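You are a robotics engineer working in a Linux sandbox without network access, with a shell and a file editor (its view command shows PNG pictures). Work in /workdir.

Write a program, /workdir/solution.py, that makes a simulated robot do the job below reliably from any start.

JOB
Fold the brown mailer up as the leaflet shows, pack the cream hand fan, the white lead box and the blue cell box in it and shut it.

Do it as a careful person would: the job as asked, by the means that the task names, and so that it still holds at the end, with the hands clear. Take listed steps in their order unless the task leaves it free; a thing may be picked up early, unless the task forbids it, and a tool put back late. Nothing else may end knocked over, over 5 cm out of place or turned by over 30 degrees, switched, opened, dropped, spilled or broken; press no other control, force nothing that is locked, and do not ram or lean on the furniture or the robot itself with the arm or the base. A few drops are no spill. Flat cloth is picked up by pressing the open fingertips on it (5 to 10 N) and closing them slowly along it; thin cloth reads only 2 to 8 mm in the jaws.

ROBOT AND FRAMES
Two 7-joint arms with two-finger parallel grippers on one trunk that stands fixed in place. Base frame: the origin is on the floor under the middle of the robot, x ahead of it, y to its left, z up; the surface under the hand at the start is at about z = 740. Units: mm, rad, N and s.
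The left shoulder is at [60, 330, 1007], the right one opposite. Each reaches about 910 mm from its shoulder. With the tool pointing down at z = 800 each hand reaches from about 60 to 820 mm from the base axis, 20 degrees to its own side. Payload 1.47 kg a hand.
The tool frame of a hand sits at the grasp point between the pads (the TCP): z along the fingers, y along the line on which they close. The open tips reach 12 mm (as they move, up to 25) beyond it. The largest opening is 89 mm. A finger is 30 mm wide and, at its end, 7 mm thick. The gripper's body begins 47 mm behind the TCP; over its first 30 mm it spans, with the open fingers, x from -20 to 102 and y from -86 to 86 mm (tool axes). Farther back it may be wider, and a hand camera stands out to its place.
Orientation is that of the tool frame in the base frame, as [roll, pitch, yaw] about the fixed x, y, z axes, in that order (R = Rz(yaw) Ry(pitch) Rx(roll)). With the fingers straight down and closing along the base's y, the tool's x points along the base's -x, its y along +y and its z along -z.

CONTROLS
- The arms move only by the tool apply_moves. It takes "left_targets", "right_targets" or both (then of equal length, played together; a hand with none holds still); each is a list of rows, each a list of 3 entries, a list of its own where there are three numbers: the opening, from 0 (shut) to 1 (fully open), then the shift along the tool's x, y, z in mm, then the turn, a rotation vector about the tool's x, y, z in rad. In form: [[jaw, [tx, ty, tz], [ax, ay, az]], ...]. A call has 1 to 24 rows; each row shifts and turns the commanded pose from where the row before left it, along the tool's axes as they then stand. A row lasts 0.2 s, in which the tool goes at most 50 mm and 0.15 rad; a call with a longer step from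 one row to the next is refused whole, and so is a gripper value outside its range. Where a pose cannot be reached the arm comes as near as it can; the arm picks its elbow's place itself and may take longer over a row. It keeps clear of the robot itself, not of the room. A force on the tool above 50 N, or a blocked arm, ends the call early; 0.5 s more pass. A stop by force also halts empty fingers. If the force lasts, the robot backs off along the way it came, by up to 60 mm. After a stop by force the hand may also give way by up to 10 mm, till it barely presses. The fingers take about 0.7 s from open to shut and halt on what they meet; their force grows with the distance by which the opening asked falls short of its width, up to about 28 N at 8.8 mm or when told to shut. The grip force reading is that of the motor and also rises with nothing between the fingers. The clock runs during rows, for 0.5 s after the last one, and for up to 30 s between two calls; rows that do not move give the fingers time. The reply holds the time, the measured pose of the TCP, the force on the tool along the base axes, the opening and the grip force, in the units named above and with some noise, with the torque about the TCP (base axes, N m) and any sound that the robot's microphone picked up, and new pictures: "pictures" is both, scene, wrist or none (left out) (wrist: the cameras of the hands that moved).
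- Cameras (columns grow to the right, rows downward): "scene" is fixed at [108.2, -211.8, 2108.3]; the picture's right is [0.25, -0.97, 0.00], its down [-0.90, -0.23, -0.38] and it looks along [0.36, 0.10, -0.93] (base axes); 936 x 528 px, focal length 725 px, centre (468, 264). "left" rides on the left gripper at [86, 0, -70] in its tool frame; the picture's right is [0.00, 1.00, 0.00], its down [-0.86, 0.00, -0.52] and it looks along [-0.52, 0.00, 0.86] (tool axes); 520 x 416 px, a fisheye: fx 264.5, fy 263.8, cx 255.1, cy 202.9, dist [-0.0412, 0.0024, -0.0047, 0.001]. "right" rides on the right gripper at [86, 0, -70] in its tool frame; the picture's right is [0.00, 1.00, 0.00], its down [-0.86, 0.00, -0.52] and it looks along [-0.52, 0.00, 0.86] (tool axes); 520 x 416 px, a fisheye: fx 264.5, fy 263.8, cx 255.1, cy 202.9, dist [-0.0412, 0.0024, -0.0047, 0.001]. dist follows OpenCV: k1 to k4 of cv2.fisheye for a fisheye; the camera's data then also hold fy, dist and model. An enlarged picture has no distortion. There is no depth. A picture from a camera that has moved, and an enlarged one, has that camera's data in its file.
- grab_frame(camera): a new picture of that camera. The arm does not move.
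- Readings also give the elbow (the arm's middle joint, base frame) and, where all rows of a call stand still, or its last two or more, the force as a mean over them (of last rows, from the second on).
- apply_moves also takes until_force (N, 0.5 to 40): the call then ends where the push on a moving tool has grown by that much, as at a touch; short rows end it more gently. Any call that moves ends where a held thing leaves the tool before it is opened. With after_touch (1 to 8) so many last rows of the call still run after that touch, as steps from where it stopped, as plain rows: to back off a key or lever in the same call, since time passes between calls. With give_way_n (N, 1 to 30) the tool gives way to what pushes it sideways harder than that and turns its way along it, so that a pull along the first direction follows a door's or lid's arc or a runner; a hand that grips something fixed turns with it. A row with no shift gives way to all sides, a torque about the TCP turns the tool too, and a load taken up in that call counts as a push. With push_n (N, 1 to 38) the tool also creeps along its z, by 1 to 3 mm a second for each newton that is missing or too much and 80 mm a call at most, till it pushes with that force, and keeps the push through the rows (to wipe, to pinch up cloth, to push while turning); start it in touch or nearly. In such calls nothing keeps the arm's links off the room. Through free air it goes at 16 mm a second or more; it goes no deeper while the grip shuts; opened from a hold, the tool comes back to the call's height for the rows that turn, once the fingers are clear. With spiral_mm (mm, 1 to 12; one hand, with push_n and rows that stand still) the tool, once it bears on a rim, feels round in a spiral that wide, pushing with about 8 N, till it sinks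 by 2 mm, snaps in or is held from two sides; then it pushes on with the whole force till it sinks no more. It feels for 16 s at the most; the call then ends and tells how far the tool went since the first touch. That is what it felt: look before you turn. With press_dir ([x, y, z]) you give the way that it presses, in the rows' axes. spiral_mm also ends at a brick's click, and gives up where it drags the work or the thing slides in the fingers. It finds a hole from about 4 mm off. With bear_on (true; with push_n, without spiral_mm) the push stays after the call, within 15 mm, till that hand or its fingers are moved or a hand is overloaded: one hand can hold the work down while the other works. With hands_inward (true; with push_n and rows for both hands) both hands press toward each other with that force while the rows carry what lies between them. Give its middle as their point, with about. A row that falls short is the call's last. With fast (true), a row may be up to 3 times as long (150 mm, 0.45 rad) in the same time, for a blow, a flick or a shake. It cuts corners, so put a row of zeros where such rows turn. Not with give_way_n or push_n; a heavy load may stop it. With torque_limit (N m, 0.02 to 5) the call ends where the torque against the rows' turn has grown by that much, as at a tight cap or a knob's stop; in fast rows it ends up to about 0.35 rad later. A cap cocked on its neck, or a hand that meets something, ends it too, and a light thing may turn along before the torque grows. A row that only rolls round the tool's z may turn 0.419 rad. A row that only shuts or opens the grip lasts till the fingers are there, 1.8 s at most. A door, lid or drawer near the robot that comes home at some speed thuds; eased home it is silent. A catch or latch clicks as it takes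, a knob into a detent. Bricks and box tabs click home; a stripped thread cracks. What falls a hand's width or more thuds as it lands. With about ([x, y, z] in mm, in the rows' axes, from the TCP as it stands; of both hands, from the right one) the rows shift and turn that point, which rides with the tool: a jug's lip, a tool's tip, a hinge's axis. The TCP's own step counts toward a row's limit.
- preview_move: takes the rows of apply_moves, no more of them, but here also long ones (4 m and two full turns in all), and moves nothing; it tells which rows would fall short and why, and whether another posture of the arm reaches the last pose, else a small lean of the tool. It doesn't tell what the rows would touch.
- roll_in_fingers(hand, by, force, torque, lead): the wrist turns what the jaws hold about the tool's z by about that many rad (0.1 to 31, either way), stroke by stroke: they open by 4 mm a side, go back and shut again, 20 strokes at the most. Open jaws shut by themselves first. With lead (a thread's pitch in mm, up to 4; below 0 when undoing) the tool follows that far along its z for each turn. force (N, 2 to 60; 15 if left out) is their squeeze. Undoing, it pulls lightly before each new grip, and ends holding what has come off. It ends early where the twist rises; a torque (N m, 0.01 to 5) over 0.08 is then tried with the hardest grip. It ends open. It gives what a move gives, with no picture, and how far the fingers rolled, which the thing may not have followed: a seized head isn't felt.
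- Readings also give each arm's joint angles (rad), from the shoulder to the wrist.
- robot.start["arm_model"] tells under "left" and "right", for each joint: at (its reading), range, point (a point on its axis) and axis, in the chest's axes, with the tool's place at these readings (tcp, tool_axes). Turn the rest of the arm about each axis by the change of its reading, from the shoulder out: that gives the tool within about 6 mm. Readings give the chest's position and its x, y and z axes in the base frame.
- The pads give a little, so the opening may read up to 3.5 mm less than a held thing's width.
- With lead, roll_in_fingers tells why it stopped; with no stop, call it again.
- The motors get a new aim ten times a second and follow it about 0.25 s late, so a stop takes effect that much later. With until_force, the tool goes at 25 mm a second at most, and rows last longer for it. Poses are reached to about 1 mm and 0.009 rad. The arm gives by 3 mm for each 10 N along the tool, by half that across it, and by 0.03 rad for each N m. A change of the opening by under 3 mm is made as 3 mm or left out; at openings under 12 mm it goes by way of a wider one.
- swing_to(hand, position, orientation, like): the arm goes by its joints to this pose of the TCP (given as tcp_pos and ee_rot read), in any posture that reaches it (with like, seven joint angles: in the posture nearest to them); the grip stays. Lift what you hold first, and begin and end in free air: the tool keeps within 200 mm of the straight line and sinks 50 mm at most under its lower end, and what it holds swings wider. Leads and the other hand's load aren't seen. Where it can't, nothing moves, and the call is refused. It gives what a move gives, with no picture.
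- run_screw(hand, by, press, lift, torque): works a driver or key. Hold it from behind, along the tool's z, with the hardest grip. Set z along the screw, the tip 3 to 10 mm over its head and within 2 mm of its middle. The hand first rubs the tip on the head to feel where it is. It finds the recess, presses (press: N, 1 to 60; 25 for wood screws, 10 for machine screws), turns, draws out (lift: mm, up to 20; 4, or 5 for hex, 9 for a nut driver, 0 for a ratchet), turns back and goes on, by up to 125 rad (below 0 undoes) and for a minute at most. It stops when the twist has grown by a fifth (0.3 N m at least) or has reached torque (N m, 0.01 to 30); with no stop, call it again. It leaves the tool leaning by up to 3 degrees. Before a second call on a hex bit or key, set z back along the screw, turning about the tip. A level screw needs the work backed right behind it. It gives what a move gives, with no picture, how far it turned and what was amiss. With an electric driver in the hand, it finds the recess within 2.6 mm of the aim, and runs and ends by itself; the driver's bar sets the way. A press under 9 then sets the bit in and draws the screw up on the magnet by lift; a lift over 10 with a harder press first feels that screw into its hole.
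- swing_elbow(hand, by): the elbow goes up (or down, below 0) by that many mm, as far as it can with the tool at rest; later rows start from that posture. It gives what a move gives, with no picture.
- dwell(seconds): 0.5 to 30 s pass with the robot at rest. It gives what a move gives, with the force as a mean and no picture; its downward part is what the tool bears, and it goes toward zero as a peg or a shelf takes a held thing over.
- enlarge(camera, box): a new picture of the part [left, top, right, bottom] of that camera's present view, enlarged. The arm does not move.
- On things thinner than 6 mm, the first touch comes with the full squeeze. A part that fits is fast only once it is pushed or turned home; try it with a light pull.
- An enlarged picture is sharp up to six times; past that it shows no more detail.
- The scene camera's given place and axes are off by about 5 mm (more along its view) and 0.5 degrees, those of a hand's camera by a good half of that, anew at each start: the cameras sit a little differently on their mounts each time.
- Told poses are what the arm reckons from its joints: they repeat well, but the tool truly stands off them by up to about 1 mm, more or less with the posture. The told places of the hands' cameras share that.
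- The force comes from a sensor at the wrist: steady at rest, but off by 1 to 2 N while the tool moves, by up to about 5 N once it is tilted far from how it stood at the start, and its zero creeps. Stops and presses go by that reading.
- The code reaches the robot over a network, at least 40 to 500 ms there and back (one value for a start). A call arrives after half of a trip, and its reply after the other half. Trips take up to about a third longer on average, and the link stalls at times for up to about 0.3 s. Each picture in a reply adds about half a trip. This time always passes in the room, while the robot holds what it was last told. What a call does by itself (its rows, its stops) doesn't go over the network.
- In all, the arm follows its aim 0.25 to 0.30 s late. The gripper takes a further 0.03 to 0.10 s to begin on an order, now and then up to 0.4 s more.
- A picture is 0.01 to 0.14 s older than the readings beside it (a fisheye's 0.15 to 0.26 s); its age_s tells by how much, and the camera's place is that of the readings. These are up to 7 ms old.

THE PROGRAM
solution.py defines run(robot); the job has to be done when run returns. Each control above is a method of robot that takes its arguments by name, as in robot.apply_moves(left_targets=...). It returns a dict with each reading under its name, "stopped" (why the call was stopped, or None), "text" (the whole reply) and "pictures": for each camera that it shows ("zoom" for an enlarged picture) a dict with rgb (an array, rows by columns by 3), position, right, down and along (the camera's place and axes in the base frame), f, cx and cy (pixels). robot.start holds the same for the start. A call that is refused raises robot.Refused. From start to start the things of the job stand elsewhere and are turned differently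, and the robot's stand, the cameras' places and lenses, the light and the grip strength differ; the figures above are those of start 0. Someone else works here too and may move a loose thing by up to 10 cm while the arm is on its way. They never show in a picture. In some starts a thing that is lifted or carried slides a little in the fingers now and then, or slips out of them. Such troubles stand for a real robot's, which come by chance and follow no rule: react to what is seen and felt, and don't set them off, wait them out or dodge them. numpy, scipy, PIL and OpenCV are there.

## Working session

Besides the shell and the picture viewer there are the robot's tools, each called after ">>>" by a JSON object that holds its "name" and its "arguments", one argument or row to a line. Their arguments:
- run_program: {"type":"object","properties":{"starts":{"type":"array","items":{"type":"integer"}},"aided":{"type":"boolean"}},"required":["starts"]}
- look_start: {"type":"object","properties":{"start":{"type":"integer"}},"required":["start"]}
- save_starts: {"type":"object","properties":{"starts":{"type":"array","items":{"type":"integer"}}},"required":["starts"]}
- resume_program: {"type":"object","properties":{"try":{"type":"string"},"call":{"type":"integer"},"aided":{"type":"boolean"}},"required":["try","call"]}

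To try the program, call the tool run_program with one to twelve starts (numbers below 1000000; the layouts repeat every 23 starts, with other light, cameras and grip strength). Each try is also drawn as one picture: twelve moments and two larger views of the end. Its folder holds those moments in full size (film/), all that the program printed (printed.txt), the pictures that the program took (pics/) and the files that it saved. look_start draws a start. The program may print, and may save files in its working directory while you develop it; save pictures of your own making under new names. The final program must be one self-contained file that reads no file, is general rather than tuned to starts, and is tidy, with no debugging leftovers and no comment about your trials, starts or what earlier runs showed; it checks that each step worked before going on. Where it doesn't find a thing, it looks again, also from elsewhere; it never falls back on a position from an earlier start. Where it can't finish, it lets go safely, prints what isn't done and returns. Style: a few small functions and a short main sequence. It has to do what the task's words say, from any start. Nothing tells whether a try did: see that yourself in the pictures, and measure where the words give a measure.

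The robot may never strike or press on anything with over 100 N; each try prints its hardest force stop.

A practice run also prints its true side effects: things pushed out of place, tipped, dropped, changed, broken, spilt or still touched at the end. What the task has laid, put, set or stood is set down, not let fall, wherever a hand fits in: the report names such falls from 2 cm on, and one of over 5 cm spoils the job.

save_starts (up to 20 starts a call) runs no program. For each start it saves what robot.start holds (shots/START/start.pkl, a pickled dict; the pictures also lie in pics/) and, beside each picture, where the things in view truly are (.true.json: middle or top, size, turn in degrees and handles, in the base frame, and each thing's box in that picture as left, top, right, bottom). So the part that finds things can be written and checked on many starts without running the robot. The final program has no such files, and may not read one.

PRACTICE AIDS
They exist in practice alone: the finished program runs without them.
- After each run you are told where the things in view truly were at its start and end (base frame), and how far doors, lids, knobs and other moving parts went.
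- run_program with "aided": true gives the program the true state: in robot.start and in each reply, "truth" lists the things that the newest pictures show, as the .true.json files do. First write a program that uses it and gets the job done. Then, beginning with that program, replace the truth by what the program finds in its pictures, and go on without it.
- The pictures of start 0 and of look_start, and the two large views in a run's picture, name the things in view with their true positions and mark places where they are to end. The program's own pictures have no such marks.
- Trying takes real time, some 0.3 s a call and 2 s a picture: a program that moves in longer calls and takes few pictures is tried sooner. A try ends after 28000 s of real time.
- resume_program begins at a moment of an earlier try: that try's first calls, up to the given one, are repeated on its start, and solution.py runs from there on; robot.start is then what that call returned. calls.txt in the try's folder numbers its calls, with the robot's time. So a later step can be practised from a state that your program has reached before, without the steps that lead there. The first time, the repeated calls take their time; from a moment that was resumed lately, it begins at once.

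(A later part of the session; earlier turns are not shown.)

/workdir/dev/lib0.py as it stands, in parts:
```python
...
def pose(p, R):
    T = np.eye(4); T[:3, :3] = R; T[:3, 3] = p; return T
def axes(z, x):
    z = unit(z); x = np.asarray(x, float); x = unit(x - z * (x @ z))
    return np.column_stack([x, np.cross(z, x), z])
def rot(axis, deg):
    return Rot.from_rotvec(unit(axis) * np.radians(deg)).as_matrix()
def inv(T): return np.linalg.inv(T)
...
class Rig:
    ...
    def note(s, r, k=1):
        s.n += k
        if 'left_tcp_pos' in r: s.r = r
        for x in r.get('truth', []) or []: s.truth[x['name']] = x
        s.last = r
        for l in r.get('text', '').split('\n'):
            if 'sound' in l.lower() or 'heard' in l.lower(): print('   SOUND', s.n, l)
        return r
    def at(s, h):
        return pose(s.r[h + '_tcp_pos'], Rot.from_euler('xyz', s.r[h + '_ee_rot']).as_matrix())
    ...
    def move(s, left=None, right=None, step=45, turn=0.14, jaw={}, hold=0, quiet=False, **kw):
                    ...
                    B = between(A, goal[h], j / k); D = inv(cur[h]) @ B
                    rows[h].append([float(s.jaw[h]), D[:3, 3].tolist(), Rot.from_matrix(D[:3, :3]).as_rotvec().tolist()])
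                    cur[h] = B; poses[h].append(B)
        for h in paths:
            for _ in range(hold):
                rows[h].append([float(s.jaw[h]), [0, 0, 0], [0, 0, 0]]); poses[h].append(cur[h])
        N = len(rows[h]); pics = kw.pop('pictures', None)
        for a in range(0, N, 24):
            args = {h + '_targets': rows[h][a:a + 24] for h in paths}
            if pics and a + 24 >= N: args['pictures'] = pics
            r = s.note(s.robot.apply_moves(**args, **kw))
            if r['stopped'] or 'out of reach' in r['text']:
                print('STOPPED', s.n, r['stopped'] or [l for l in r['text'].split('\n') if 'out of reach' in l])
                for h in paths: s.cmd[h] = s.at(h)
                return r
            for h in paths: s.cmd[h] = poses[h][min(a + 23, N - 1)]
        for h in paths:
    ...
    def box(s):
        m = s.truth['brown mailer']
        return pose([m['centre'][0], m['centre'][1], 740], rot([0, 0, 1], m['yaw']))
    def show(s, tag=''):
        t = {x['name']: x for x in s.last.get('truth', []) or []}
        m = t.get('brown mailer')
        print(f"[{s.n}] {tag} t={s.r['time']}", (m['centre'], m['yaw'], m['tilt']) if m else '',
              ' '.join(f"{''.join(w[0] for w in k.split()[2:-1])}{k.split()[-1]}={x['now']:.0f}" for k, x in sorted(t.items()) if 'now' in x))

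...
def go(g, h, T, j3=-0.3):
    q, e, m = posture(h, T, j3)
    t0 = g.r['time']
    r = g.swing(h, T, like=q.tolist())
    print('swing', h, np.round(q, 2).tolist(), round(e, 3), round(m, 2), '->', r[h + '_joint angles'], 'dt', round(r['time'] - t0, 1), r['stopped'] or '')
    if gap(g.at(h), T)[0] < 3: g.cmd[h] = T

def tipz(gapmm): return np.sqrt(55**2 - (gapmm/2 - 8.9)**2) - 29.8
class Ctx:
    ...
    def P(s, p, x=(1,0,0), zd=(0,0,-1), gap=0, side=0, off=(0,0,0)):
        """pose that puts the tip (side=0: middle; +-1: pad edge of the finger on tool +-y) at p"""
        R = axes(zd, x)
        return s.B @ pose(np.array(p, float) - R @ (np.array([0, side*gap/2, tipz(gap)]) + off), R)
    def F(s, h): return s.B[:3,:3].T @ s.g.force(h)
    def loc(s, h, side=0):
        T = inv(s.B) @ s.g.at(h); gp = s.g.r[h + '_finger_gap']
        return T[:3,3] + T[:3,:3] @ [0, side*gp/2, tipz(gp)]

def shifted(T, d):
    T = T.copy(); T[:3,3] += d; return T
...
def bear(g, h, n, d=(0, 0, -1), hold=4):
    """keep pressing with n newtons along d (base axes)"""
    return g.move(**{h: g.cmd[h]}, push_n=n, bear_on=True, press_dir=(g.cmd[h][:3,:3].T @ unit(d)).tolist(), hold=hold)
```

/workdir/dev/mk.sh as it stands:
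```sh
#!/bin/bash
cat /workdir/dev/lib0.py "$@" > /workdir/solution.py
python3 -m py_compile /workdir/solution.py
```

>>> {"name": "run_program", "arguments": {
  "starts": [5],
  "aided": true
}}

```text
start 5: the program ran to its end; ended at 66 s after 37 calls; force stops 0; side effects: mailer is still touched; picture: runs/018_start5/film.png
truly, at the start (base frame, mm): brown mailer middle [514.0, 52.0, 741.0], turned -69.0 degrees; cream hand fan middle [646.0, 377.0, 761.0], turned -78.0 degrees; brown mailer inside top [518.0, 54.0, 743.0], turned -69.0 degrees; white lead box middle [451.0, -251.0, 750.0], turned 117.0 degrees; blue cell box middle [658.0, -346.0, 751.0], turned -169.0 degrees; brown mailer left wall top middle [445.0, 229.0, 741.0], turned to 0.0 degrees (shut 90.0, open 0.0); brown mailer left outer wall middle [458.0, 194.0, 741.0], turned to 0.0 degrees (shut 90.0, open 0.0); brown mailer left inner wall middle [432.0, 263.0, 741.0], turned to 0.0 degrees (shut 90.0, open 0.0); brown mailer left front ear middle [358.0, 152.0, 741.0], turned to -0.0 degrees (shut 90.0, open 0.0); brown mailer right front ear middle [467.0, -127.0, 741.0], turned to -0.0 degrees (shut 90.0, open 0.0); brown mailer left back ear middle [561.0, 232.0, 741.0], turned to 0.0 degrees (shut 90.0, open 0.0); brown mailer right wall top middle [583.0, -125.0, 741.0], turned to 0.0 degrees (shut 90.0, open 0.0); brown mailer right inner wall middle [596.0, -159.0, 741.0], turned to 0.0 degrees (shut 90.0, open 0.0); brown mailer right outer wall middle [569.0, -90.0, 741.0], turned to 0.0 degrees (shut 90.0, open 0.0); brown mailer front wall middle [411.0, 12.0, 741.0], turned to 0.0 degrees (shut 90.0, open 0.0); brown mailer back wall middle [617.0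, 92.0, 741.0], turned to -0.0 degrees (shut 90.0, open 0.0)
truly, at the end (base frame, mm): brown mailer middle [520.0, 54.0, 741.0], turned -67.0 degrees; cream hand fan middle [646.0, 377.0, 761.0], turned -78.0 degrees; brown mailer inside top [524.0, 55.0, 743.0], turned -67.0 degrees; white lead box middle [451.0, -251.0, 750.0], turned 117.0 degrees; blue cell box middle [658.0, -346.0, 751.0], turned -169.0 degrees; brown mailer front wall middle [419.0, 11.0, 742.0], turned to 0.9 degrees (shut 90.0, open 0.0); brown mailer left outer wall middle [461.0, 194.0, 741.0], turned to 0.0 degrees (shut 90.0, open 0.0); brown mailer right front ear middle [478.0, -127.0, 742.0], turned to -0.0 degrees (shut 90.0, open 0.0); brown mailer left front ear middle [361.0, 149.0, 742.0], turned to 0.0 degrees (shut 90.0, open 0.0); brown mailer back wall middle [622.0, 97.0, 741.0], turned to 0.0 degrees (shut 90.0, open 0.0); brown mailer left wall top middle [446.0, 228.0, 742.0], turned to -0.0 degrees (shut 90.0, open 0.0); brown mailer right outer wall middle [580.0, -87.0, 741.0], turned to 0.0 degrees (shut 90.0, open 0.0); brown mailer left back ear middle [562.0, 234.0, 742.0], turned to 0.0 degrees (shut 90.0, open 0.0); brown mailer right wall top middle [595.0, -121.0, 742.0], turned to -0.0 degrees (shut 90.0, open 0.0); brown mailer left inner wall middle [432.0, 262.0, 742.0], turned to -0.0 degrees (shut 90.0, open 0.0); brown mailer right inner wall middle [609.0, -155.0, 742.0], turned to -0.0 degrees (shut 90.0, open 0.0)
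truly, parts that move: brown mailer left wall top turns from 90 (shut) to 0 (open) degrees: 0 at the start, 0 to 0 on the way, -0 at the end; brown mailer left outer wall turns from 90 (shut) to 0 (open) degrees: 0 at the start, 0 to 0 on the way, 0 at the end; brown mailer left inner wall turns from 90 (shut) to 0 (open) degrees: 0 at the start, 0 to 0 on the way, -0 at the end; brown mailer left front ear turns from 90 (shut) to 0 (open) degrees: -0 at the start, -0 to -0 on the way, 0 at the end; brown mailer right front ear turns from 90 (shut) to 0 (open) degrees: -0 at the start, -0 to -0 on the way, -0 at the end; brown mailer left back ear turns from 90 (shut) to 0 (open) degrees: 0 at the start, 0 to 0 on the way, 0 at the end; brown mailer right wall top turns from 90 (shut) to 0 (open) degrees: 0 at the start, 0 to 0 on the way, -0 at the end; brown mailer right inner wall turns from 90 (shut) to 0 (open) degrees: 0 at the start, 0 to 0 on the way, -0 at the end
0 liwall=-0 lowall=0 lwtop=-0 rfear=0 riwall=-0 rowall=0 rwtop=-0
45 [  56.1 -114.4   38.4] [-0.4  0.5  0.6] M -25.0
[13]  t=22.4 ([520.0, 54.0, 741.0], -67.0, 0) bwall=-0 fwall=1 lbear=0 lfear=0 liwall=-0 lowall=0 lwtop=-0 rfear=0 riwall=-0 rowall=0 rwtop=-0
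15 [  56.8 -135.9   13.1] [-0.2  0.4  0.7] M -22.0
[15]  t=24.1 ([520.0, 54.0, 741.0], -67.0, 0) bwall=-0 fwall=1 lbear=0 lfear=0 liwall=-0 lowall=0 lwtop=-0 rfear=0 riwall=-0 rowall=0 rwtop=-0
60 [  56.1 -105.5   49. ] [-0.2  0.2  0.5] M -11.0
[17]  t=26.4 ([520.0, 54.0, 741.0], -67.0, 0) bwall=0 fwall=1 lbear=0 lfear=0 liwall=-0 lowall=0 lwtop=-0 rfear=0 riwall=-0 rowall=0 rwtop=-0
20 [  56.4 -130.7   15.7] [-0.2  0.4  0.7] M -22.0
[19]  t=28.7 ([520.0, 54.0, 741.0], -67.0, 0) bwall=0 fwall=1 lbear=0 lfear=0 liwall=-0 lowall=0 lwtop=-0 rfear=0 riwall=-0 rowall=0 rwtop=-0
75 [ 56.6 -91.7  55.4] [-0.2  0.1  0.3] M -2.0
[21]  t=31.6 ([520.0, 54.0, 741.0], -67.0, 0) bwall=0 fwall=1 lbear=0 lfear=0 liwall=-0 lowall=0 lwtop=-0 rfear=0 riwall=-0 rowall=0 rwtop=-0
90 [ 56.2 -77.6  56.2] [-0.3  0.3  0.4] M -18.0
[23]  t=33.1 ([520.0, 54.0, 741.0], -67.0, 0) bwall=0 fwall=1 lbear=0 lfear=0 liwall=-0 lowall=0 lwtop=-0 rfear=0 riwall=-0 rowall=0 rwtop=-0
40 [  56.4 -119.8   36.2] [0.  0.3 0.5] M -15.0
[25]  t=36.1 ([520.0, 54.0, 741.0], -67.0, 0) bwall=0 fwall=1 lbear=0 lfear=0 liwall=-0 lowall=0 lwtop=-0 rfear=0 riwall=-0 rowall=0 rwtop=-0
105 [ 56.  -63.5  54.6] [-0.2 -0.3  0.3] M 17.0
[27]  t=39.1 ([520.0, 54.0, 741.0], -67.0, 0) bwall=0 fwall=1 lbear=0 lfear=0 liwall=-0 lowall=0 lwtop=-0 rbear=0 rfear=0 rowall=0 rwtop=-0
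120 [ 56.1 -50.2  49.9] [-0.1  0.4  0.6] M -12.0
[29]  t=40.6 ([520.0, 54.0, 741.0], -67.0, 0) bwall=0 fwall=1 lbear=0 lfear=0 liwall=-0 lowall=0 lwtop=-0 rbear=0 rfear=0 rowall=0 rwtop=-0
60 [  56.8 -106.1   48.6] [-0.2  0.3  0.3] M -11.0
[31]  t=43.4 ([520.0, 54.0, 741.0], -67.0, 0) bwall=0 fwall=1 lbear=0 lfear=0 liwall=-0 lowall=0 lwtop=-0 rfear=-0 riwall=-0 rowall=0 rwtop=-0
140 [ 56.  -35.1  37.9] [0.  0.1 0.4] M -3.0
[33]  t=47.6 ([520.0, 54.0, 741.0], -67.0, 0) bwall=0 fwall=1 lbear=0 lfear=0 lowall=0 lwtop=-0 rbear=0 rfear=-0 riwall=-0 rowall=0 rwtop=-0
70 [ 56.1 -97.   53.7] [0.  0.  0.2] M 4.0
[35]  t=50.5 ([520.0, 54.0, 741.0], -67.0, 0) bwall=0 fwall=1 lbear=0 lfear=0 liwall=-0 lowall=0 lwtop=-0 rfear=-0 riwall=-0 rowall=0 rwtop=-0
[37] later t=66.2 ([520.0, 54.0, 741.0], -67.0, 0) bwall=0 fwall=1 lbear=0 lfear=0 liwall=-0 lowall=0 lwtop=-0 rfear=-0 riwall=-0 rowall=0 rwtop=-0
```

```bash
cd /workdir; head -14 runs/018_start5/printed.txt | cut -c1-200; ls runs/018_start5/pics | head
```

```text
swing left [0.74, 0.08, -0.27, 2.35, 0.44, 0.53, 0.49] 0.0 0.81 -> [0.576, 0.077, -0.101, 2.347, 0.421, 0.532, 0.497] dt 4.4 
swing right [0.96, 0.13, -0.3, 2.26, 0.02, 0.7, 1.96] 0.0 0.9 -> [1.031, 0.133, -0.374, 2.257, 0.033, 0.698, 1.948] dt 5.7 
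[-39.4 -19.1   3.3] [-4.3 -3.8 14.3]
pre 4.5 [  45.4 -141.7    0.2] [ 0.4 -5.3  4.5] [-2.2 -1.4 11.7]
twisted [  46.7 -140.1   14.2] [ 2.  -4.4 -0.9] [-2.8 -0.5 15.3]
[8]  t=18.0 ([520.0, 54.0, 741.0], -67.0, 0) bwall=0 fwall=4 lbear=0 lfear=0 liwall=-0 lowall=0 lwtop=-0 rfear=0 riwall=-0 rowall=0 rwtop=-0
20 [  55.3 -132.6   16.1] [-0.2 -0.   0.8] M -22.0
30 [  55.7 -125.7   25. ] [-0.3  0.3  0.2] M 2.0
[11]  t=20.7 ([520.0, 54.0, 741.0], -67.0, 0) bwall=-0 fwall=1 lbear=0 lfear=0 liwall=-0 lowall=0 lwtop=-0 rfear=0 riwall=-0 rowall=0 rwtop=-0
45 [  56.1 -114.4   38.4] [-0.4  0.5  0.6] M -25.0
[13]  t=22.4 ([520.0, 54.0, 741.0], -67.0, 0) bwall=-0 fwall=1 lbear=0 lfear=0 liwall=-0 lowall=0 lwtop=-0 rfear=0 riwall=-0 rowall=0 rwtop=-0
15 [  56.8 -135.9   13.1] [-0.2  0.4  0.7] M -22.0
[15]  t=24.1 ([520.0, 54.0, 741.0], -67.0, 0) bwall=-0 fwall=1 lbear=0 lfear=0 liwall=-0 lowall=0 lwtop=-0 rfear=0 riwall=-0 rowall=0 rwtop=-0
60 [  56.1 -105.5   49. ] [-0.2  0.2  0.5] M -11.0
000_left.json
000_left.png
000_right.json
000_right.png
000_scene.json
000_scene.png
010_right.json
010_right.png
013_right.json
013_right.png
```

```bash
cd /workdir; python3 -c "import mujoco" ; cat >> dev/lib0.py <<'E'

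def wzoom(g, h, p, half=60):
    """enlarged hand picture round the tool point p"""
    d = np.array(p, float) - [86, 0, -70]
    x, y, z = d @ [0, 1, 0], d @ [-0.86, 0, -0.52], d @ [-0.52, 0, 0.86]
    r = np.hypot(x, y); th = np.arctan2(r, z); th *= 1 - 0.0412 * th**2
    u, v = 255 + 264.5 * th * x / r, 203 + 264 * th * y / r
    return g.note(g.robot.enlarge(camera=h, box=[int(max(0, u - half*1.25)), int(max(0, v - half)), int(min(520, u + half*1.25)), int(min(416, v + half))]))['pictures']['zoom']
E
cat > dev/e6.py <<'E'
def run(robot):
    g = Rig(robot); B = g.box(); c = Ctx(g, B); P, F, loc = c.P, c.F, c.loc
    U = 25; R0 = np.diag([1., -1, -1]); TZ = tipz(88.8)
    def Q(v, z, psi, l, t, pt=(-13, 0.5), u=U):
        R = rot([0,0,1], -psi) @ rot([1,0,0], l) @ rot([0,1,0], t) @ R0
        return B @ pose(np.array([u, v, z]) - R @ [pt[0], 44.4, TZ - pt[1]], R)
    def A():
        T = inv(B) @ g.at('right'); return T[:3,3] + T[:3,:3] @ [-13, 44.4, TZ - 0.5]
    def Hh(z): return P((20, 85, z), (0, 1, 0), (np.sin(0.3), 0, -np.cos(0.3)))
    def rep(tag, z=True):
        print(tag, A(), F('right'), F('left'), np.round(B[:3,:3].T @ g.r['right_wrist_torque'], 3).tolist())
        if z: wzoom(g, 'right', (0, 44, 12), 50); g.show()
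    go(g, 'left', Hh(100)); go(g, 'right', Q(-150, 100, 10, 4, 0))
    g.move(left=Hh(20), right=Q(-150, 15, 10, 4, 0), jaw=dict(left=0, right=1))
    g.move(left=Hh(5), right=Q(-150, 2, 10, 4, 0), step=4); bear(g, 'left', 15); print(loc('left'), F('left'))
    pre = 3.5
    g.move(right=[Q(-150, 0, 10, 4, 0), Q(-143.5 + pre, 0, 10, 4, 0)], step=8); rep('pre')
    L = 220 - pre
    def ev(z): return 76.4 - np.sqrt(L*L - z*z)
    for seq in ([(8, 10, 4, 0), (18, 10, 4, 0)], [(18, 10, 4, 12), (18, 10, 4, 25)], [(18, 10, 15, 25), (18, 10, 30, 25)], [(18, 2, 30, 25)], [(18, -6, 30, 25)]):
        g.move(right=[Q(ev(z), z, psi, l, t) for z, psi, l, t in seq]); rep(seq[-1])
    g.move(right=shifted(g.cmd['right'], [0, 0, 10])); rep('up')
    g.move(right=shifted(g.cmd['right'], B[:3,:3] @ [0, -4, 0])); rep('back')
    g.move(right=shifted(g.cmd['right'], B[:3,:3] @ [0, -2, 0])); rep('back')
E
dev/mk.sh dev/e6.py
cat > dev/sheet.py <<'E'
import sys, glob, cv2, numpy as np
d, pat, cols, w = sys.argv[1], sys.argv[2], int(sys.argv[3]), int(sys.argv[4])
fs = sorted(glob.glob(f'/workdir/runs/{d}_*/{pat}'))
if len(sys.argv) > 5: a, b = map(int, sys.argv[5].split(':')); fs = fs[a:b]
ims = []
for f in fs:
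    im = cv2.imread(f); im = cv2.resize(im, (w, int(w * im.shape[0] / im.shape[1])), interpolation=cv2.INTER_AREA)
    cv2.putText(im, f.split('/')[-1][:-4], (4, 16), 0, 0.55, (0, 255, 255), 1); ims.append(im)
h = max(i.shape[0] for i in ims); rows = (len(ims) + cols - 1) // cols
S = np.zeros((rows * h, cols * w, 3), np.uint8)
for k, im in enumerate(ims): S[k // cols * h:k // cols * h + im.shape[0], k % cols * w:k % cols * w + w] = im
cv2.imwrite('/workdir/dev/sheet.png', S); print(len(ims), S.shape)
E
```

```text
(no output)
```

>>> {"name": "run_program", "arguments": {
  "starts": [5],
  "aided": true
}}

```text
start 5: the program ran to its end; ended at 25 s after 23 calls; force stops 0; side effects: mailer is still touched; mailer back is still touched; picture: runs/019_start5/film.png
truly, at the start (base frame, mm): brown mailer middle [514.0, 52.0, 741.0], turned -69.0 degrees; cream hand fan middle [646.0, 377.0, 761.0], turned -78.0 degrees; brown mailer inside top [518.0, 54.0, 743.0], turned -69.0 degrees; white lead box middle [451.0, -251.0, 750.0], turned 117.0 degrees; blue cell box middle [658.0, -346.0, 751.0], turned -169.0 degrees; brown mailer left wall top middle [445.0, 229.0, 741.0], turned to 0.0 degrees (shut 90.0, open 0.0); brown mailer left outer wall middle [458.0, 194.0, 741.0], turned to 0.0 degrees (shut 90.0, open 0.0); brown mailer left inner wall middle [432.0, 263.0, 741.0], turned to 0.0 degrees (shut 90.0, open 0.0); brown mailer left front ear middle [358.0, 152.0, 741.0], turned to -0.0 degrees (shut 90.0, open 0.0); brown mailer right front ear middle [467.0, -127.0, 741.0], turned to -0.0 degrees (shut 90.0, open 0.0); brown mailer left back ear middle [561.0, 232.0, 741.0], turned to 0.0 degrees (shut 90.0, open 0.0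); brown mailer right wall top middle [583.0, -125.0, 741.0], turned to 0.0 degrees (shut 90.0, open 0.0); brown mailer right inner wall middle [596.0, -159.0, 741.0], turned to 0.0 degrees (shut 90.0, open 0.0); brown mailer right outer wall middle [569.0, -90.0, 741.0], turned to 0.0 degrees (shut 90.0, open 0.0); brown mailer front wall middle [411.0, 12.0, 741.0], turned to 0.0 degrees (shut 90.0, open 0.0); brown mailer back wall middle [617.0, 92.0, 741.0], turned to -0.0 degrees (shut 90.0, open 0.0)
truly, at the end (base frame, mm): brown mailer middle [517.0, 52.0, 742.0], turned -69.0 degrees; cream hand fan middle [646.0, 377.0, 761.0], turned -78.0 degrees; brown mailer inside top [520.0, 53.0, 743.0], turned -69.0 degrees; white lead box middle [451.0, -251.0, 750.0], turned 117.0 degrees; blue cell box middle [658.0, -346.0, 751.0], turned -169.0 degrees; brown mailer back wall middle [620.0, 92.0, 741.0], turned to 0.0 degrees (shut 90.0, open 0.0); brown mailer front wall middle [414.0, 12.0, 742.0], turned to 1.0 degrees (shut 90.0, open 0.0); brown mailer right front ear middle [469.0, -127.0, 742.0], turned to -0.1 degrees (shut 90.0, open 0.0); brown mailer lid middle [721.0, 131.0, 741.0], turned to -0.0 degrees (shut 90.0, open 0.0); brown mailer right back ear middle [673.0, -48.0, 742.0], turned to 0.0 degrees (shut 90.0, open 0.0); brown mailer right outer wall middle [572.0, -90.0, 742.0], turned to 0.4 degrees (shut 90.0, open 0.0); brown mailer left back ear middle [564.0, 231.0, 742.0], turned to 0.0 degrees (shut 90.0, open 0.0); brown mailer right lid wing middle [772.0, 8.0, 742.0], turned to 0.0 degrees (shut 90.0, open 0.0); brown mailer left outer wall middle [462.0, 194.0, 742.0], turned to 0.4 degrees (shut 90.0, open 0.0); brown mailer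 left front ear middle [361.0, 152.0, 742.0], turned to -0.1 degrees (shut 90.0, open 0.0); brown mailer right wall top middle [585.0, -125.0, 742.0], turned to -0.0 degrees (shut 90.0, open 0.0)
truly, parts that move: brown mailer left wall top turns from 90 (shut) to 0 (open) degrees: 0 at the start, 0 to 0 on the way, 0 at the end; brown mailer left outer wall turns from 90 (shut) to 0 (open) degrees: 0 at the start, 0 to 0.4 on the way, 0.4 at the end; brown mailer left inner wall turns from 90 (shut) to 0 (open) degrees: 0 at the start, 0 to 0 on the way, 0 at the end; brown mailer left front ear turns from 90 (shut) to 0 (open) degrees: -0 at the start, -0.1 to -0 on the way, -0.1 at the end; brown mailer right front ear turns from 90 (shut) to 0 (open) degrees: -0 at the start, -0.1 to -0 on the way, -0.1 at the end; brown mailer left back ear turns from 90 (shut) to 0 (open) degrees: 0 at the start, 0 to 0 on the way, 0 at the end; brown mailer right wall top turns from 90 (shut) to 0 (open) degrees: 0 at the start, 0 to 0 on the way, -0 at the end; brown mailer right inner wall turns from 90 (shut) to 0 (open) degrees: 0 at the start, 0 to 0 on the way, 0 at the end
swing left [0.54, 0.41, -0.16, 1.87, 0.45, 0.7, 0.44] 0.0 1.29 -> [0.564, 0.417, -0.187, 1.871, 0.456, 0.702, 0.442] dt 4.4 
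swing right [0.99, 0.14, -0.3, 2.24, 0.01, 0.7, 2.07] 0.0 0.92 -> [1.051, 0.141, -0.358, 2.246, 0.021, 0.7, 2.061] dt 5.8 
[21.1 86.2  3.5] [-4.6 -4.9 15.8]
pre [  24.7 -142.7    0.6] [ 0.1 -4.2  3.5] [-1.5 -2.6 13.7] [-0.202, 0.003, 0.12]
[7]  t=15.6 ([516.0, 52.0, 742.0], -69.0, 0) bwall=0 fwall=-0 lbear=0 lfear=-0 lowall=0 lid=-0 rbear=0 rfear=0 rlwing=0 rowall=0 rwtop=-0
(18, 10, 4, 0) [  25.3 -141.3   17.4] [-1.1 -2.3 -0.4] [-2.  -3.  15.1] [-0.059, -0.042, 0.0]
[9]  t=16.7 ([517.0, 52.0, 746.0], -69.0, 4) bwall=4 fwall=2 lbear=0 lfear=-0 lowall=0 lid=-0 rbear=0 rfear=0 rlwing=0 rowall=0 rwtop=-0
(18, 10, 4, 25) [  24.4 -139.4   17.7] [-0.5 -0.   0.3] [-1.7 -2.2 14.5] [-0.011, -0.113, 0.01]
[11]  t=18.2 ([517.0, 52.0, 742.0], -69.0, 0) bwall=0 fwall=1 lbear=0 lfear=-0 lowall=0 lid=-0 rbear=0 rfear=-0 rlwing=0 rowall=0 rwtop=-0
(18, 10, 30, 25) [  24.9 -139.7   18.2] [-0.1  0.4  0.8] [-1.7 -2.5 14.7] [-0.094, -0.05, 0.02]
[13]  t=20.1 ([517.0, 52.0, 742.0], -69.0, 0) bwall=0 fwall=1 lbear=0 lfear=-0 lowall=0 lid=-0 rbear=0 rfear=-0 rlwing=0 rowall=0 rwtop=-0
(18, 2, 30, 25) [  25.  -140.5   18.1] [-0.6  0.1  0.4] [-1.4 -2.8 14.9] [-0.043, -0.112, -0.03]
[15]  t=21.0 ([517.0, 52.0, 742.0], -69.0, 0) bwall=0 fwall=1 lbear=0 lfear=-0 lowall=0 lid=-0 rbear=0 rfear=-0 rlwing=0 rowall=0 rwtop=-0
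(18, -6, 30, 25) [  24.7 -139.7   18.2] [-0.4  0.5  0.4] [-1.3 -2.4 14.4] [-0.067, -0.092, 0.01]
[17]  t=22.1 ([517.0, 52.0, 742.0], -69.0, 0) bwall=0 fwall=1 lbear=0 lfear=-0 lowall=0 lid=-0 rbear=0 rfear=-0 rlwing=0 rowall=0 rwtop=-0
up [  24.8 -139.6   28.1] [-0.4 -0.1  0.2] [-1.3 -2.2 14.3] [-0.006, -0.073, -0.02]
[19]  t=23.0 ([517.0, 52.0, 742.0], -69.0, 0) bwall=0 fwall=1 lbear=0 lfear=-0 lowall=0 lid=-0 rbear=0 rfear=-0 rlwing=0 rowall=0 rwtop=-0
back [  24.6 -143.8   28.6] [-0.2  0.2  0.4] [-1.2 -2.4 14.4] [-0.038, -0.071, -0.01]
[21]  t=23.9 ([517.0, 52.0, 742.0], -69.0, 0) bwall=0 fwall=1 lbear=0 lfear=-0 lowall=0 lid=-0 rbear=0 rfear=-0 rlwing=0 rowall=0 rwtop=-0
back [  25.1 -145.5   28.6] [-0.1  0.3  0.3] [-1.5 -2.5 14.7] [-0.037, -0.04, 0.0]
[23]  t=24.8 ([517.0, 52.0, 742.0], -69.0, 0) bwall=0 fwall=1 lbear=0 lfear=-0 lowall=0 lid=-0 rbear=0 rfear=-0 rlwing=0 rowall=0 rwtop=-0
```

```bash
cd /workdir; cat runs/019_start5/printed.txt | cut -c1-170; python3 dev/sheet.py 019 'pics/*zoom*.png' 3 520
```

```text
swing left [0.54, 0.41, -0.16, 1.87, 0.45, 0.7, 0.44] 0.0 1.29 -> [0.564, 0.417, -0.187, 1.871, 0.456, 0.702, 0.442] dt 4.4 
swing right [0.99, 0.14, -0.3, 2.24, 0.01, 0.7, 2.07] 0.0 0.92 -> [1.051, 0.141, -0.358, 2.246, 0.021, 0.7, 2.061] dt 5.8 
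[21.1 86.2  3.5] [-4.6 -4.9 15.8]
pre [  24.7 -142.7    0.6] [ 0.1 -4.2  3.5] [-1.5 -2.6 13.7] [-0.202, 0.003, 0.12]
[7]  t=15.6 ([516.0, 52.0, 742.0], -69.0, 0) bwall=0 fwall=-0 lbear=0 lfear=-0 lowall=0 lid=-0 rbear=0 rfear=0 rlwing=0 rowall=0 rwtop=-0
(18, 10, 4, 0) [  25.3 -141.3   17.4] [-1.1 -2.3 -0.4] [-2.  -3.  15.1] [-0.059, -0.042, 0.0]
[9]  t=16.7 ([517.0, 52.0, 746.0], -69.0, 4) bwall=4 fwall=2 lbear=0 lfear=-0 lowall=0 lid=-0 rbear=0 rfear=0 rlwing=0 rowall=0 rwtop=-0
(18, 10, 4, 25) [  24.4 -139.4   17.7] [-0.5 -0.   0.3] [-1.7 -2.2 14.5] [-0.011, -0.113, 0.01]
[11]  t=18.2 ([517.0, 52.0, 742.0], -69.0, 0) bwall=0 fwall=1 lbear=0 lfear=-0 lowall=0 lid=-0 rbear=0 rfear=-0 rlwing=0 rowall=0 rwtop=-0
(18, 10, 30, 25) [  24.9 -139.7   18.2] [-0.1  0.4  0.8] [-1.7 -2.5 14.7] [-0.094, -0.05, 0.02]
[13]  t=20.1 ([517.0, 52.0, 742.0], -69.0, 0) bwall=0 fwall=1 lbear=0 lfear=-0 lowall=0 lid=-0 rbear=0 rfear=-0 rlwing=0 rowall=0 rwtop=-0
(18, 2, 30, 25) [  25.  -140.5   18.1] [-0.6  0.1  0.4] [-1.4 -2.8 14.9] [-0.043, -0.112, -0.03]
[15]  t=21.0 ([517.0, 52.0, 742.0], -69.0, 0) bwall=0 fwall=1 lbear=0 lfear=-0 lowall=0 lid=-0 rbear=0 rfear=-0 rlwing=0 rowall=0 rwtop=-0
(18, -6, 30, 25) [  24.7 -139.7   18.2] [-0.4  0.5  0.4] [-1.3 -2.4 14.4] [-0.067, -0.092, 0.01]
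[17]  t=22.1 ([517.0, 52.0, 742.0], -69.0, 0) bwall=0 fwall=1 lbear=0 lfear=-0 lowall=0 lid=-0 rbear=0 rfear=-0 rlwing=0 rowall=0 rwtop=-0
up [  24.8 -139.6   28.1] [-0.4 -0.1  0.2] [-1.3 -2.2 14.3] [-0.006, -0.073, -0.02]
[19]  t=23.0 ([517.0, 52.0, 742.0], -69.0, 0) bwall=0 fwall=1 lbear=0 lfear=-0 lowall=0 lid=-0 rbear=0 rfear=-0 rlwing=0 rowall=0 rwtop=-0
back [  24.6 -143.8   28.6] [-0.2  0.2  0.4] [-1.2 -2.4 14.4] [-0.038, -0.071, -0.01]
[21]  t=23.9 ([517.0, 52.0, 742.0], -69.0, 0) bwall=0 fwall=1 lbear=0 lfear=-0 lowall=0 lid=-0 rbear=0 rfear=-0 rlwing=0 rowall=0 rwtop=-0
back [  25.1 -145.5   28.6] [-0.1  0.3  0.3] [-1.5 -2.5 14.7] [-0.037, -0.04, 0.0]
[23]  t=24.8 ([517.0, 52.0, 742.0], -69.0, 0) bwall=0 fwall=1 lbear=0 lfear=-0 lowall=0 lid=-0 rbear=0 rfear=-0 rlwing=0 rowall=0 rwtop=-0
9 (1560, 1560, 3)
```

View /workdir/dev/sheet.png

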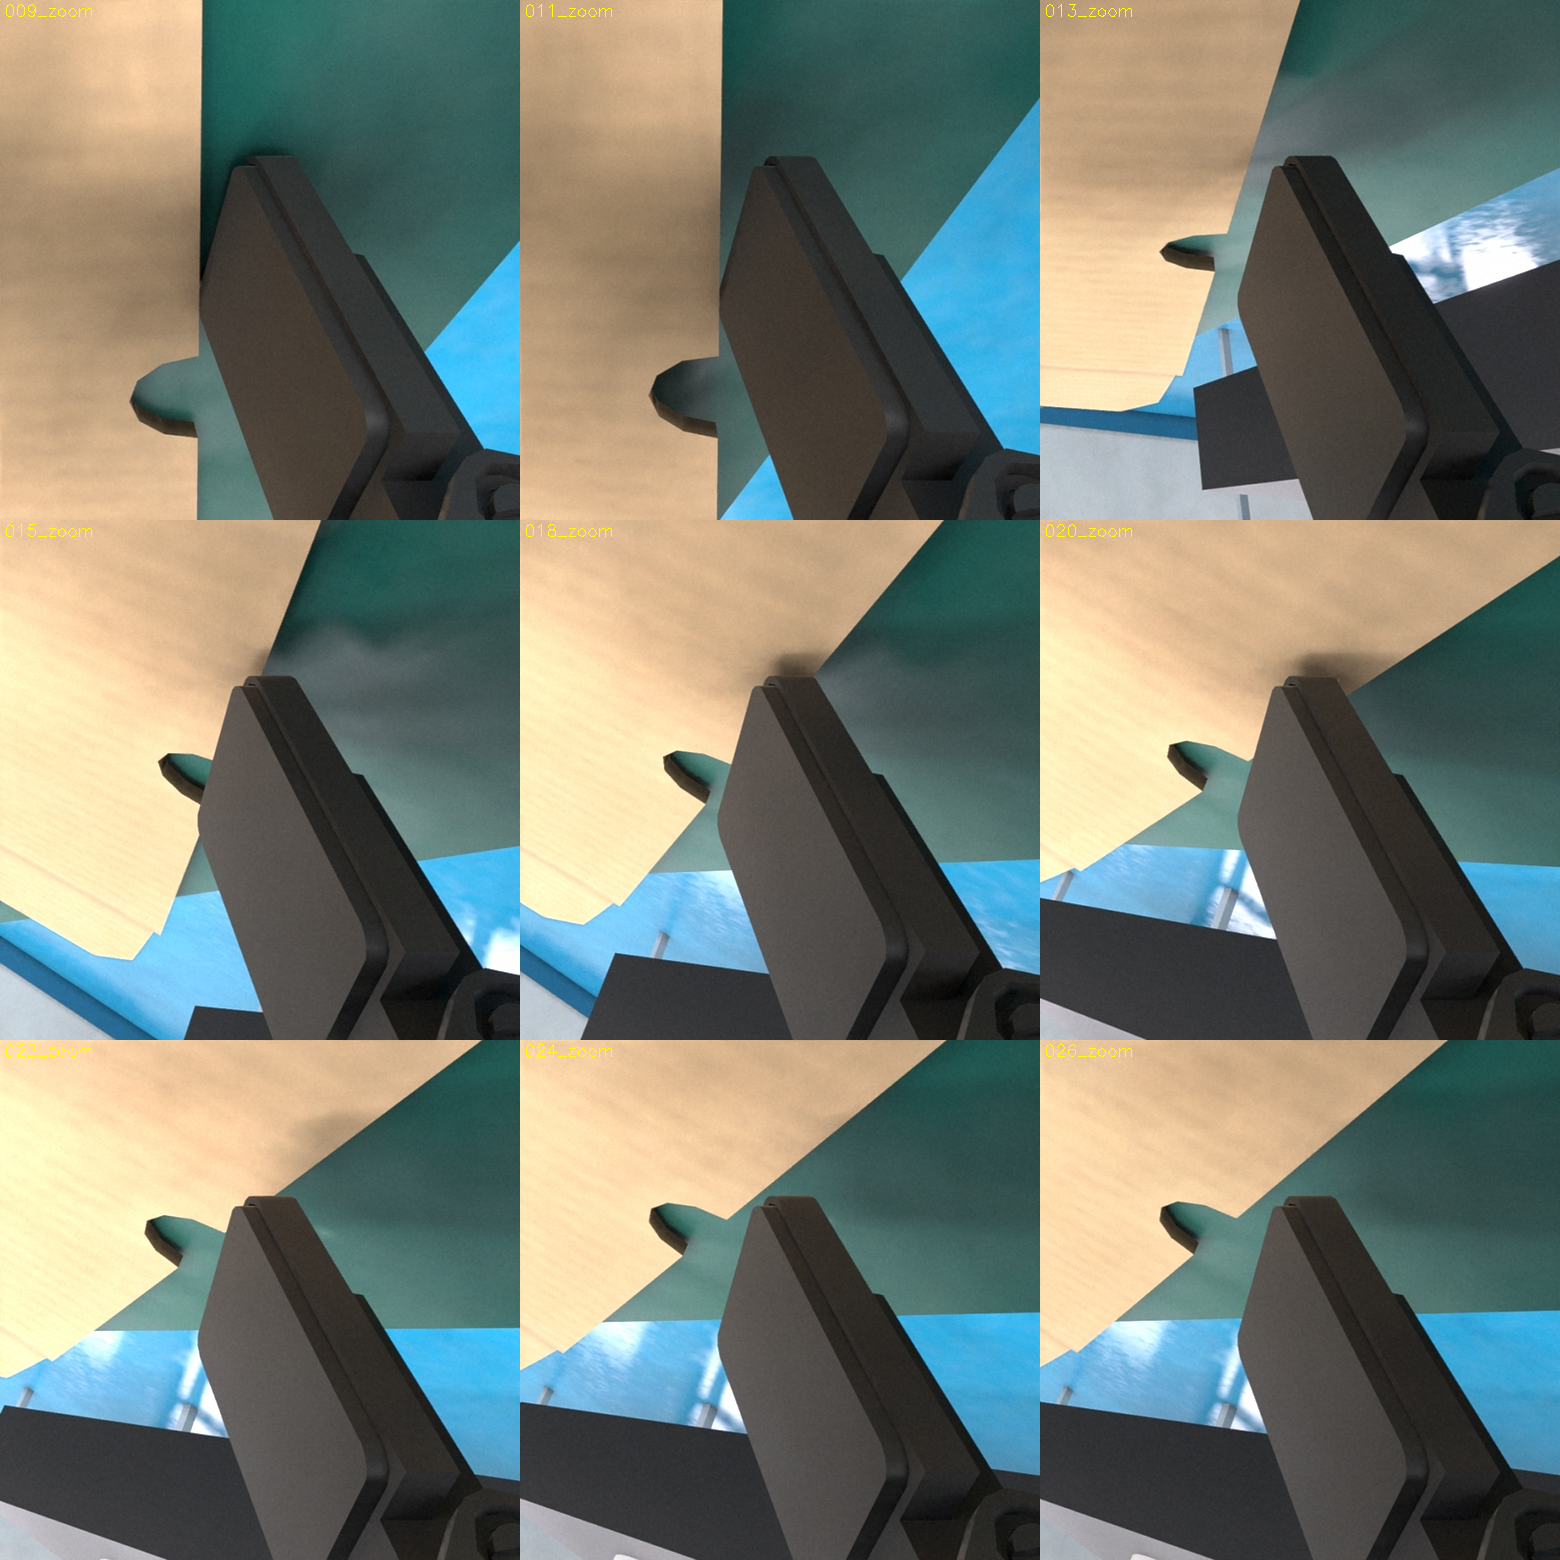

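```bash
cd /workdir; cat > dev/e7.py <<'E'
def probe(g):
    for h, sg in (('right', -1), ('left', 1)):
      for y in (0, 150, 300):
        for lean in (0, 25):
            def T(x, z):
                R = rot([0,1,0], -lean) @ axes((0,0,-1), (0, sg, 0)); s = 1 if R[0,1] < 0 else -1
                return pose(np.array([x, sg*y, z]) - R @ [0, s*44.4, 12], R)
            if y == 0 and lean == 0: go(g, h, T(350, 900))
            out = []
            for x in (280, 240, 200):
                rows = []; cur = g.cmd[h]
                for Tn in (T(x, 850), T(x, 725)):
                    D = inv(cur) @ Tn; rows.append([1, D[:3,3].tolist(), Rot.from_matrix(D[:3,:3]).as_rotvec().tolist()]); cur = Tn
                out.append(f"x={x}: " + g.robot.preview_move(**{h + '_targets': rows})['text'].replace('\n', ' ')[:170])
            print(h, y, lean); [print('    ', o) for o in out]
      break
def run(robot):
    g = Rig(robot); B = g.box(); c = Ctx(g, B); P, F, loc = c.P, c.F, c.loc
    if B[0,3] < 400: return probe(g)
    U = 30; R0 = np.diag([1., -1, -1]); TZ = tipz(88.8)
    def Q(v, z, psi, l, t, pt=(-11.5, 4), u=U):
        R = rot([0,0,1], -psi) @ rot([1,0,0], l) @ rot([0,1,0], t) @ R0
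        return B @ pose(np.array([u, v, z + 4]) - R @ [pt[0], 44.4, TZ - pt[1]], R)
    def A():
        T = inv(B) @ g.at('right'); return T[:3,3] + T[:3,:3] @ [-11.5, 44.4, TZ - 4] - [0, 0, 4]
    def Hh(z): return P((20, 85, z), (0, 1, 0), (np.sin(0.3), 0, -np.cos(0.3)))
    def rep(tag, z=True):
        print(tag, A(), F('right'), F('left'))
        if z: wzoom(g, 'right', (0, 44, 12), 50); g.show()
    go(g, 'left', Hh(100)); go(g, 'right', Q(-150, 100, 8, 4, 0))
    g.move(left=Hh(20), right=Q(-150, 15, 8, 4, 0), jaw=dict(left=0, right=1))
    g.move(left=Hh(5), right=Q(-150, 2, 8, 4, 0), step=4); bear(g, 'left', 18); print(loc('left'), F('left'))
    pre = 6.5
    g.move(right=[Q(-150, -0.3, 8, 4, 0), Q(-143.5 + pre, -0.3, 8, 4, 0)], step=8); rep('pre', 0)
    L = 220 - pre
    def ev(z): return 76.4 - np.sqrt(L*L - z*z)
    for seq in ([(8, 8, 4, 0), (15, 8, 4, 0)], [(16, 8, 4, 12)], [(17, 8, 4, 25)], [(18, 8, 17, 25)], [(19, 8, 30, 25)], [(19, 1, 30, 25)], [(19, -6, 30, 25)]):
        g.move(right=[Q(ev(z), z, psi, l, t) for z, psi, l, t in seq], turn=0.035, step=4); rep(seq[-1], seq[-1][3] == 25)
    g.move(right=shifted(g.cmd['right'], [0, 0, 10])); rep('up')
    g.move(right=shifted(g.cmd['right'], B[:3,:3] @ [0, -4, 0])); rep('back')
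    g.move(right=shifted(g.cmd['right'], B[:3,:3] @ [0, -2, 0])); rep('back')
E
dev/mk.sh dev/e7.py
```

```text
(no output)
```

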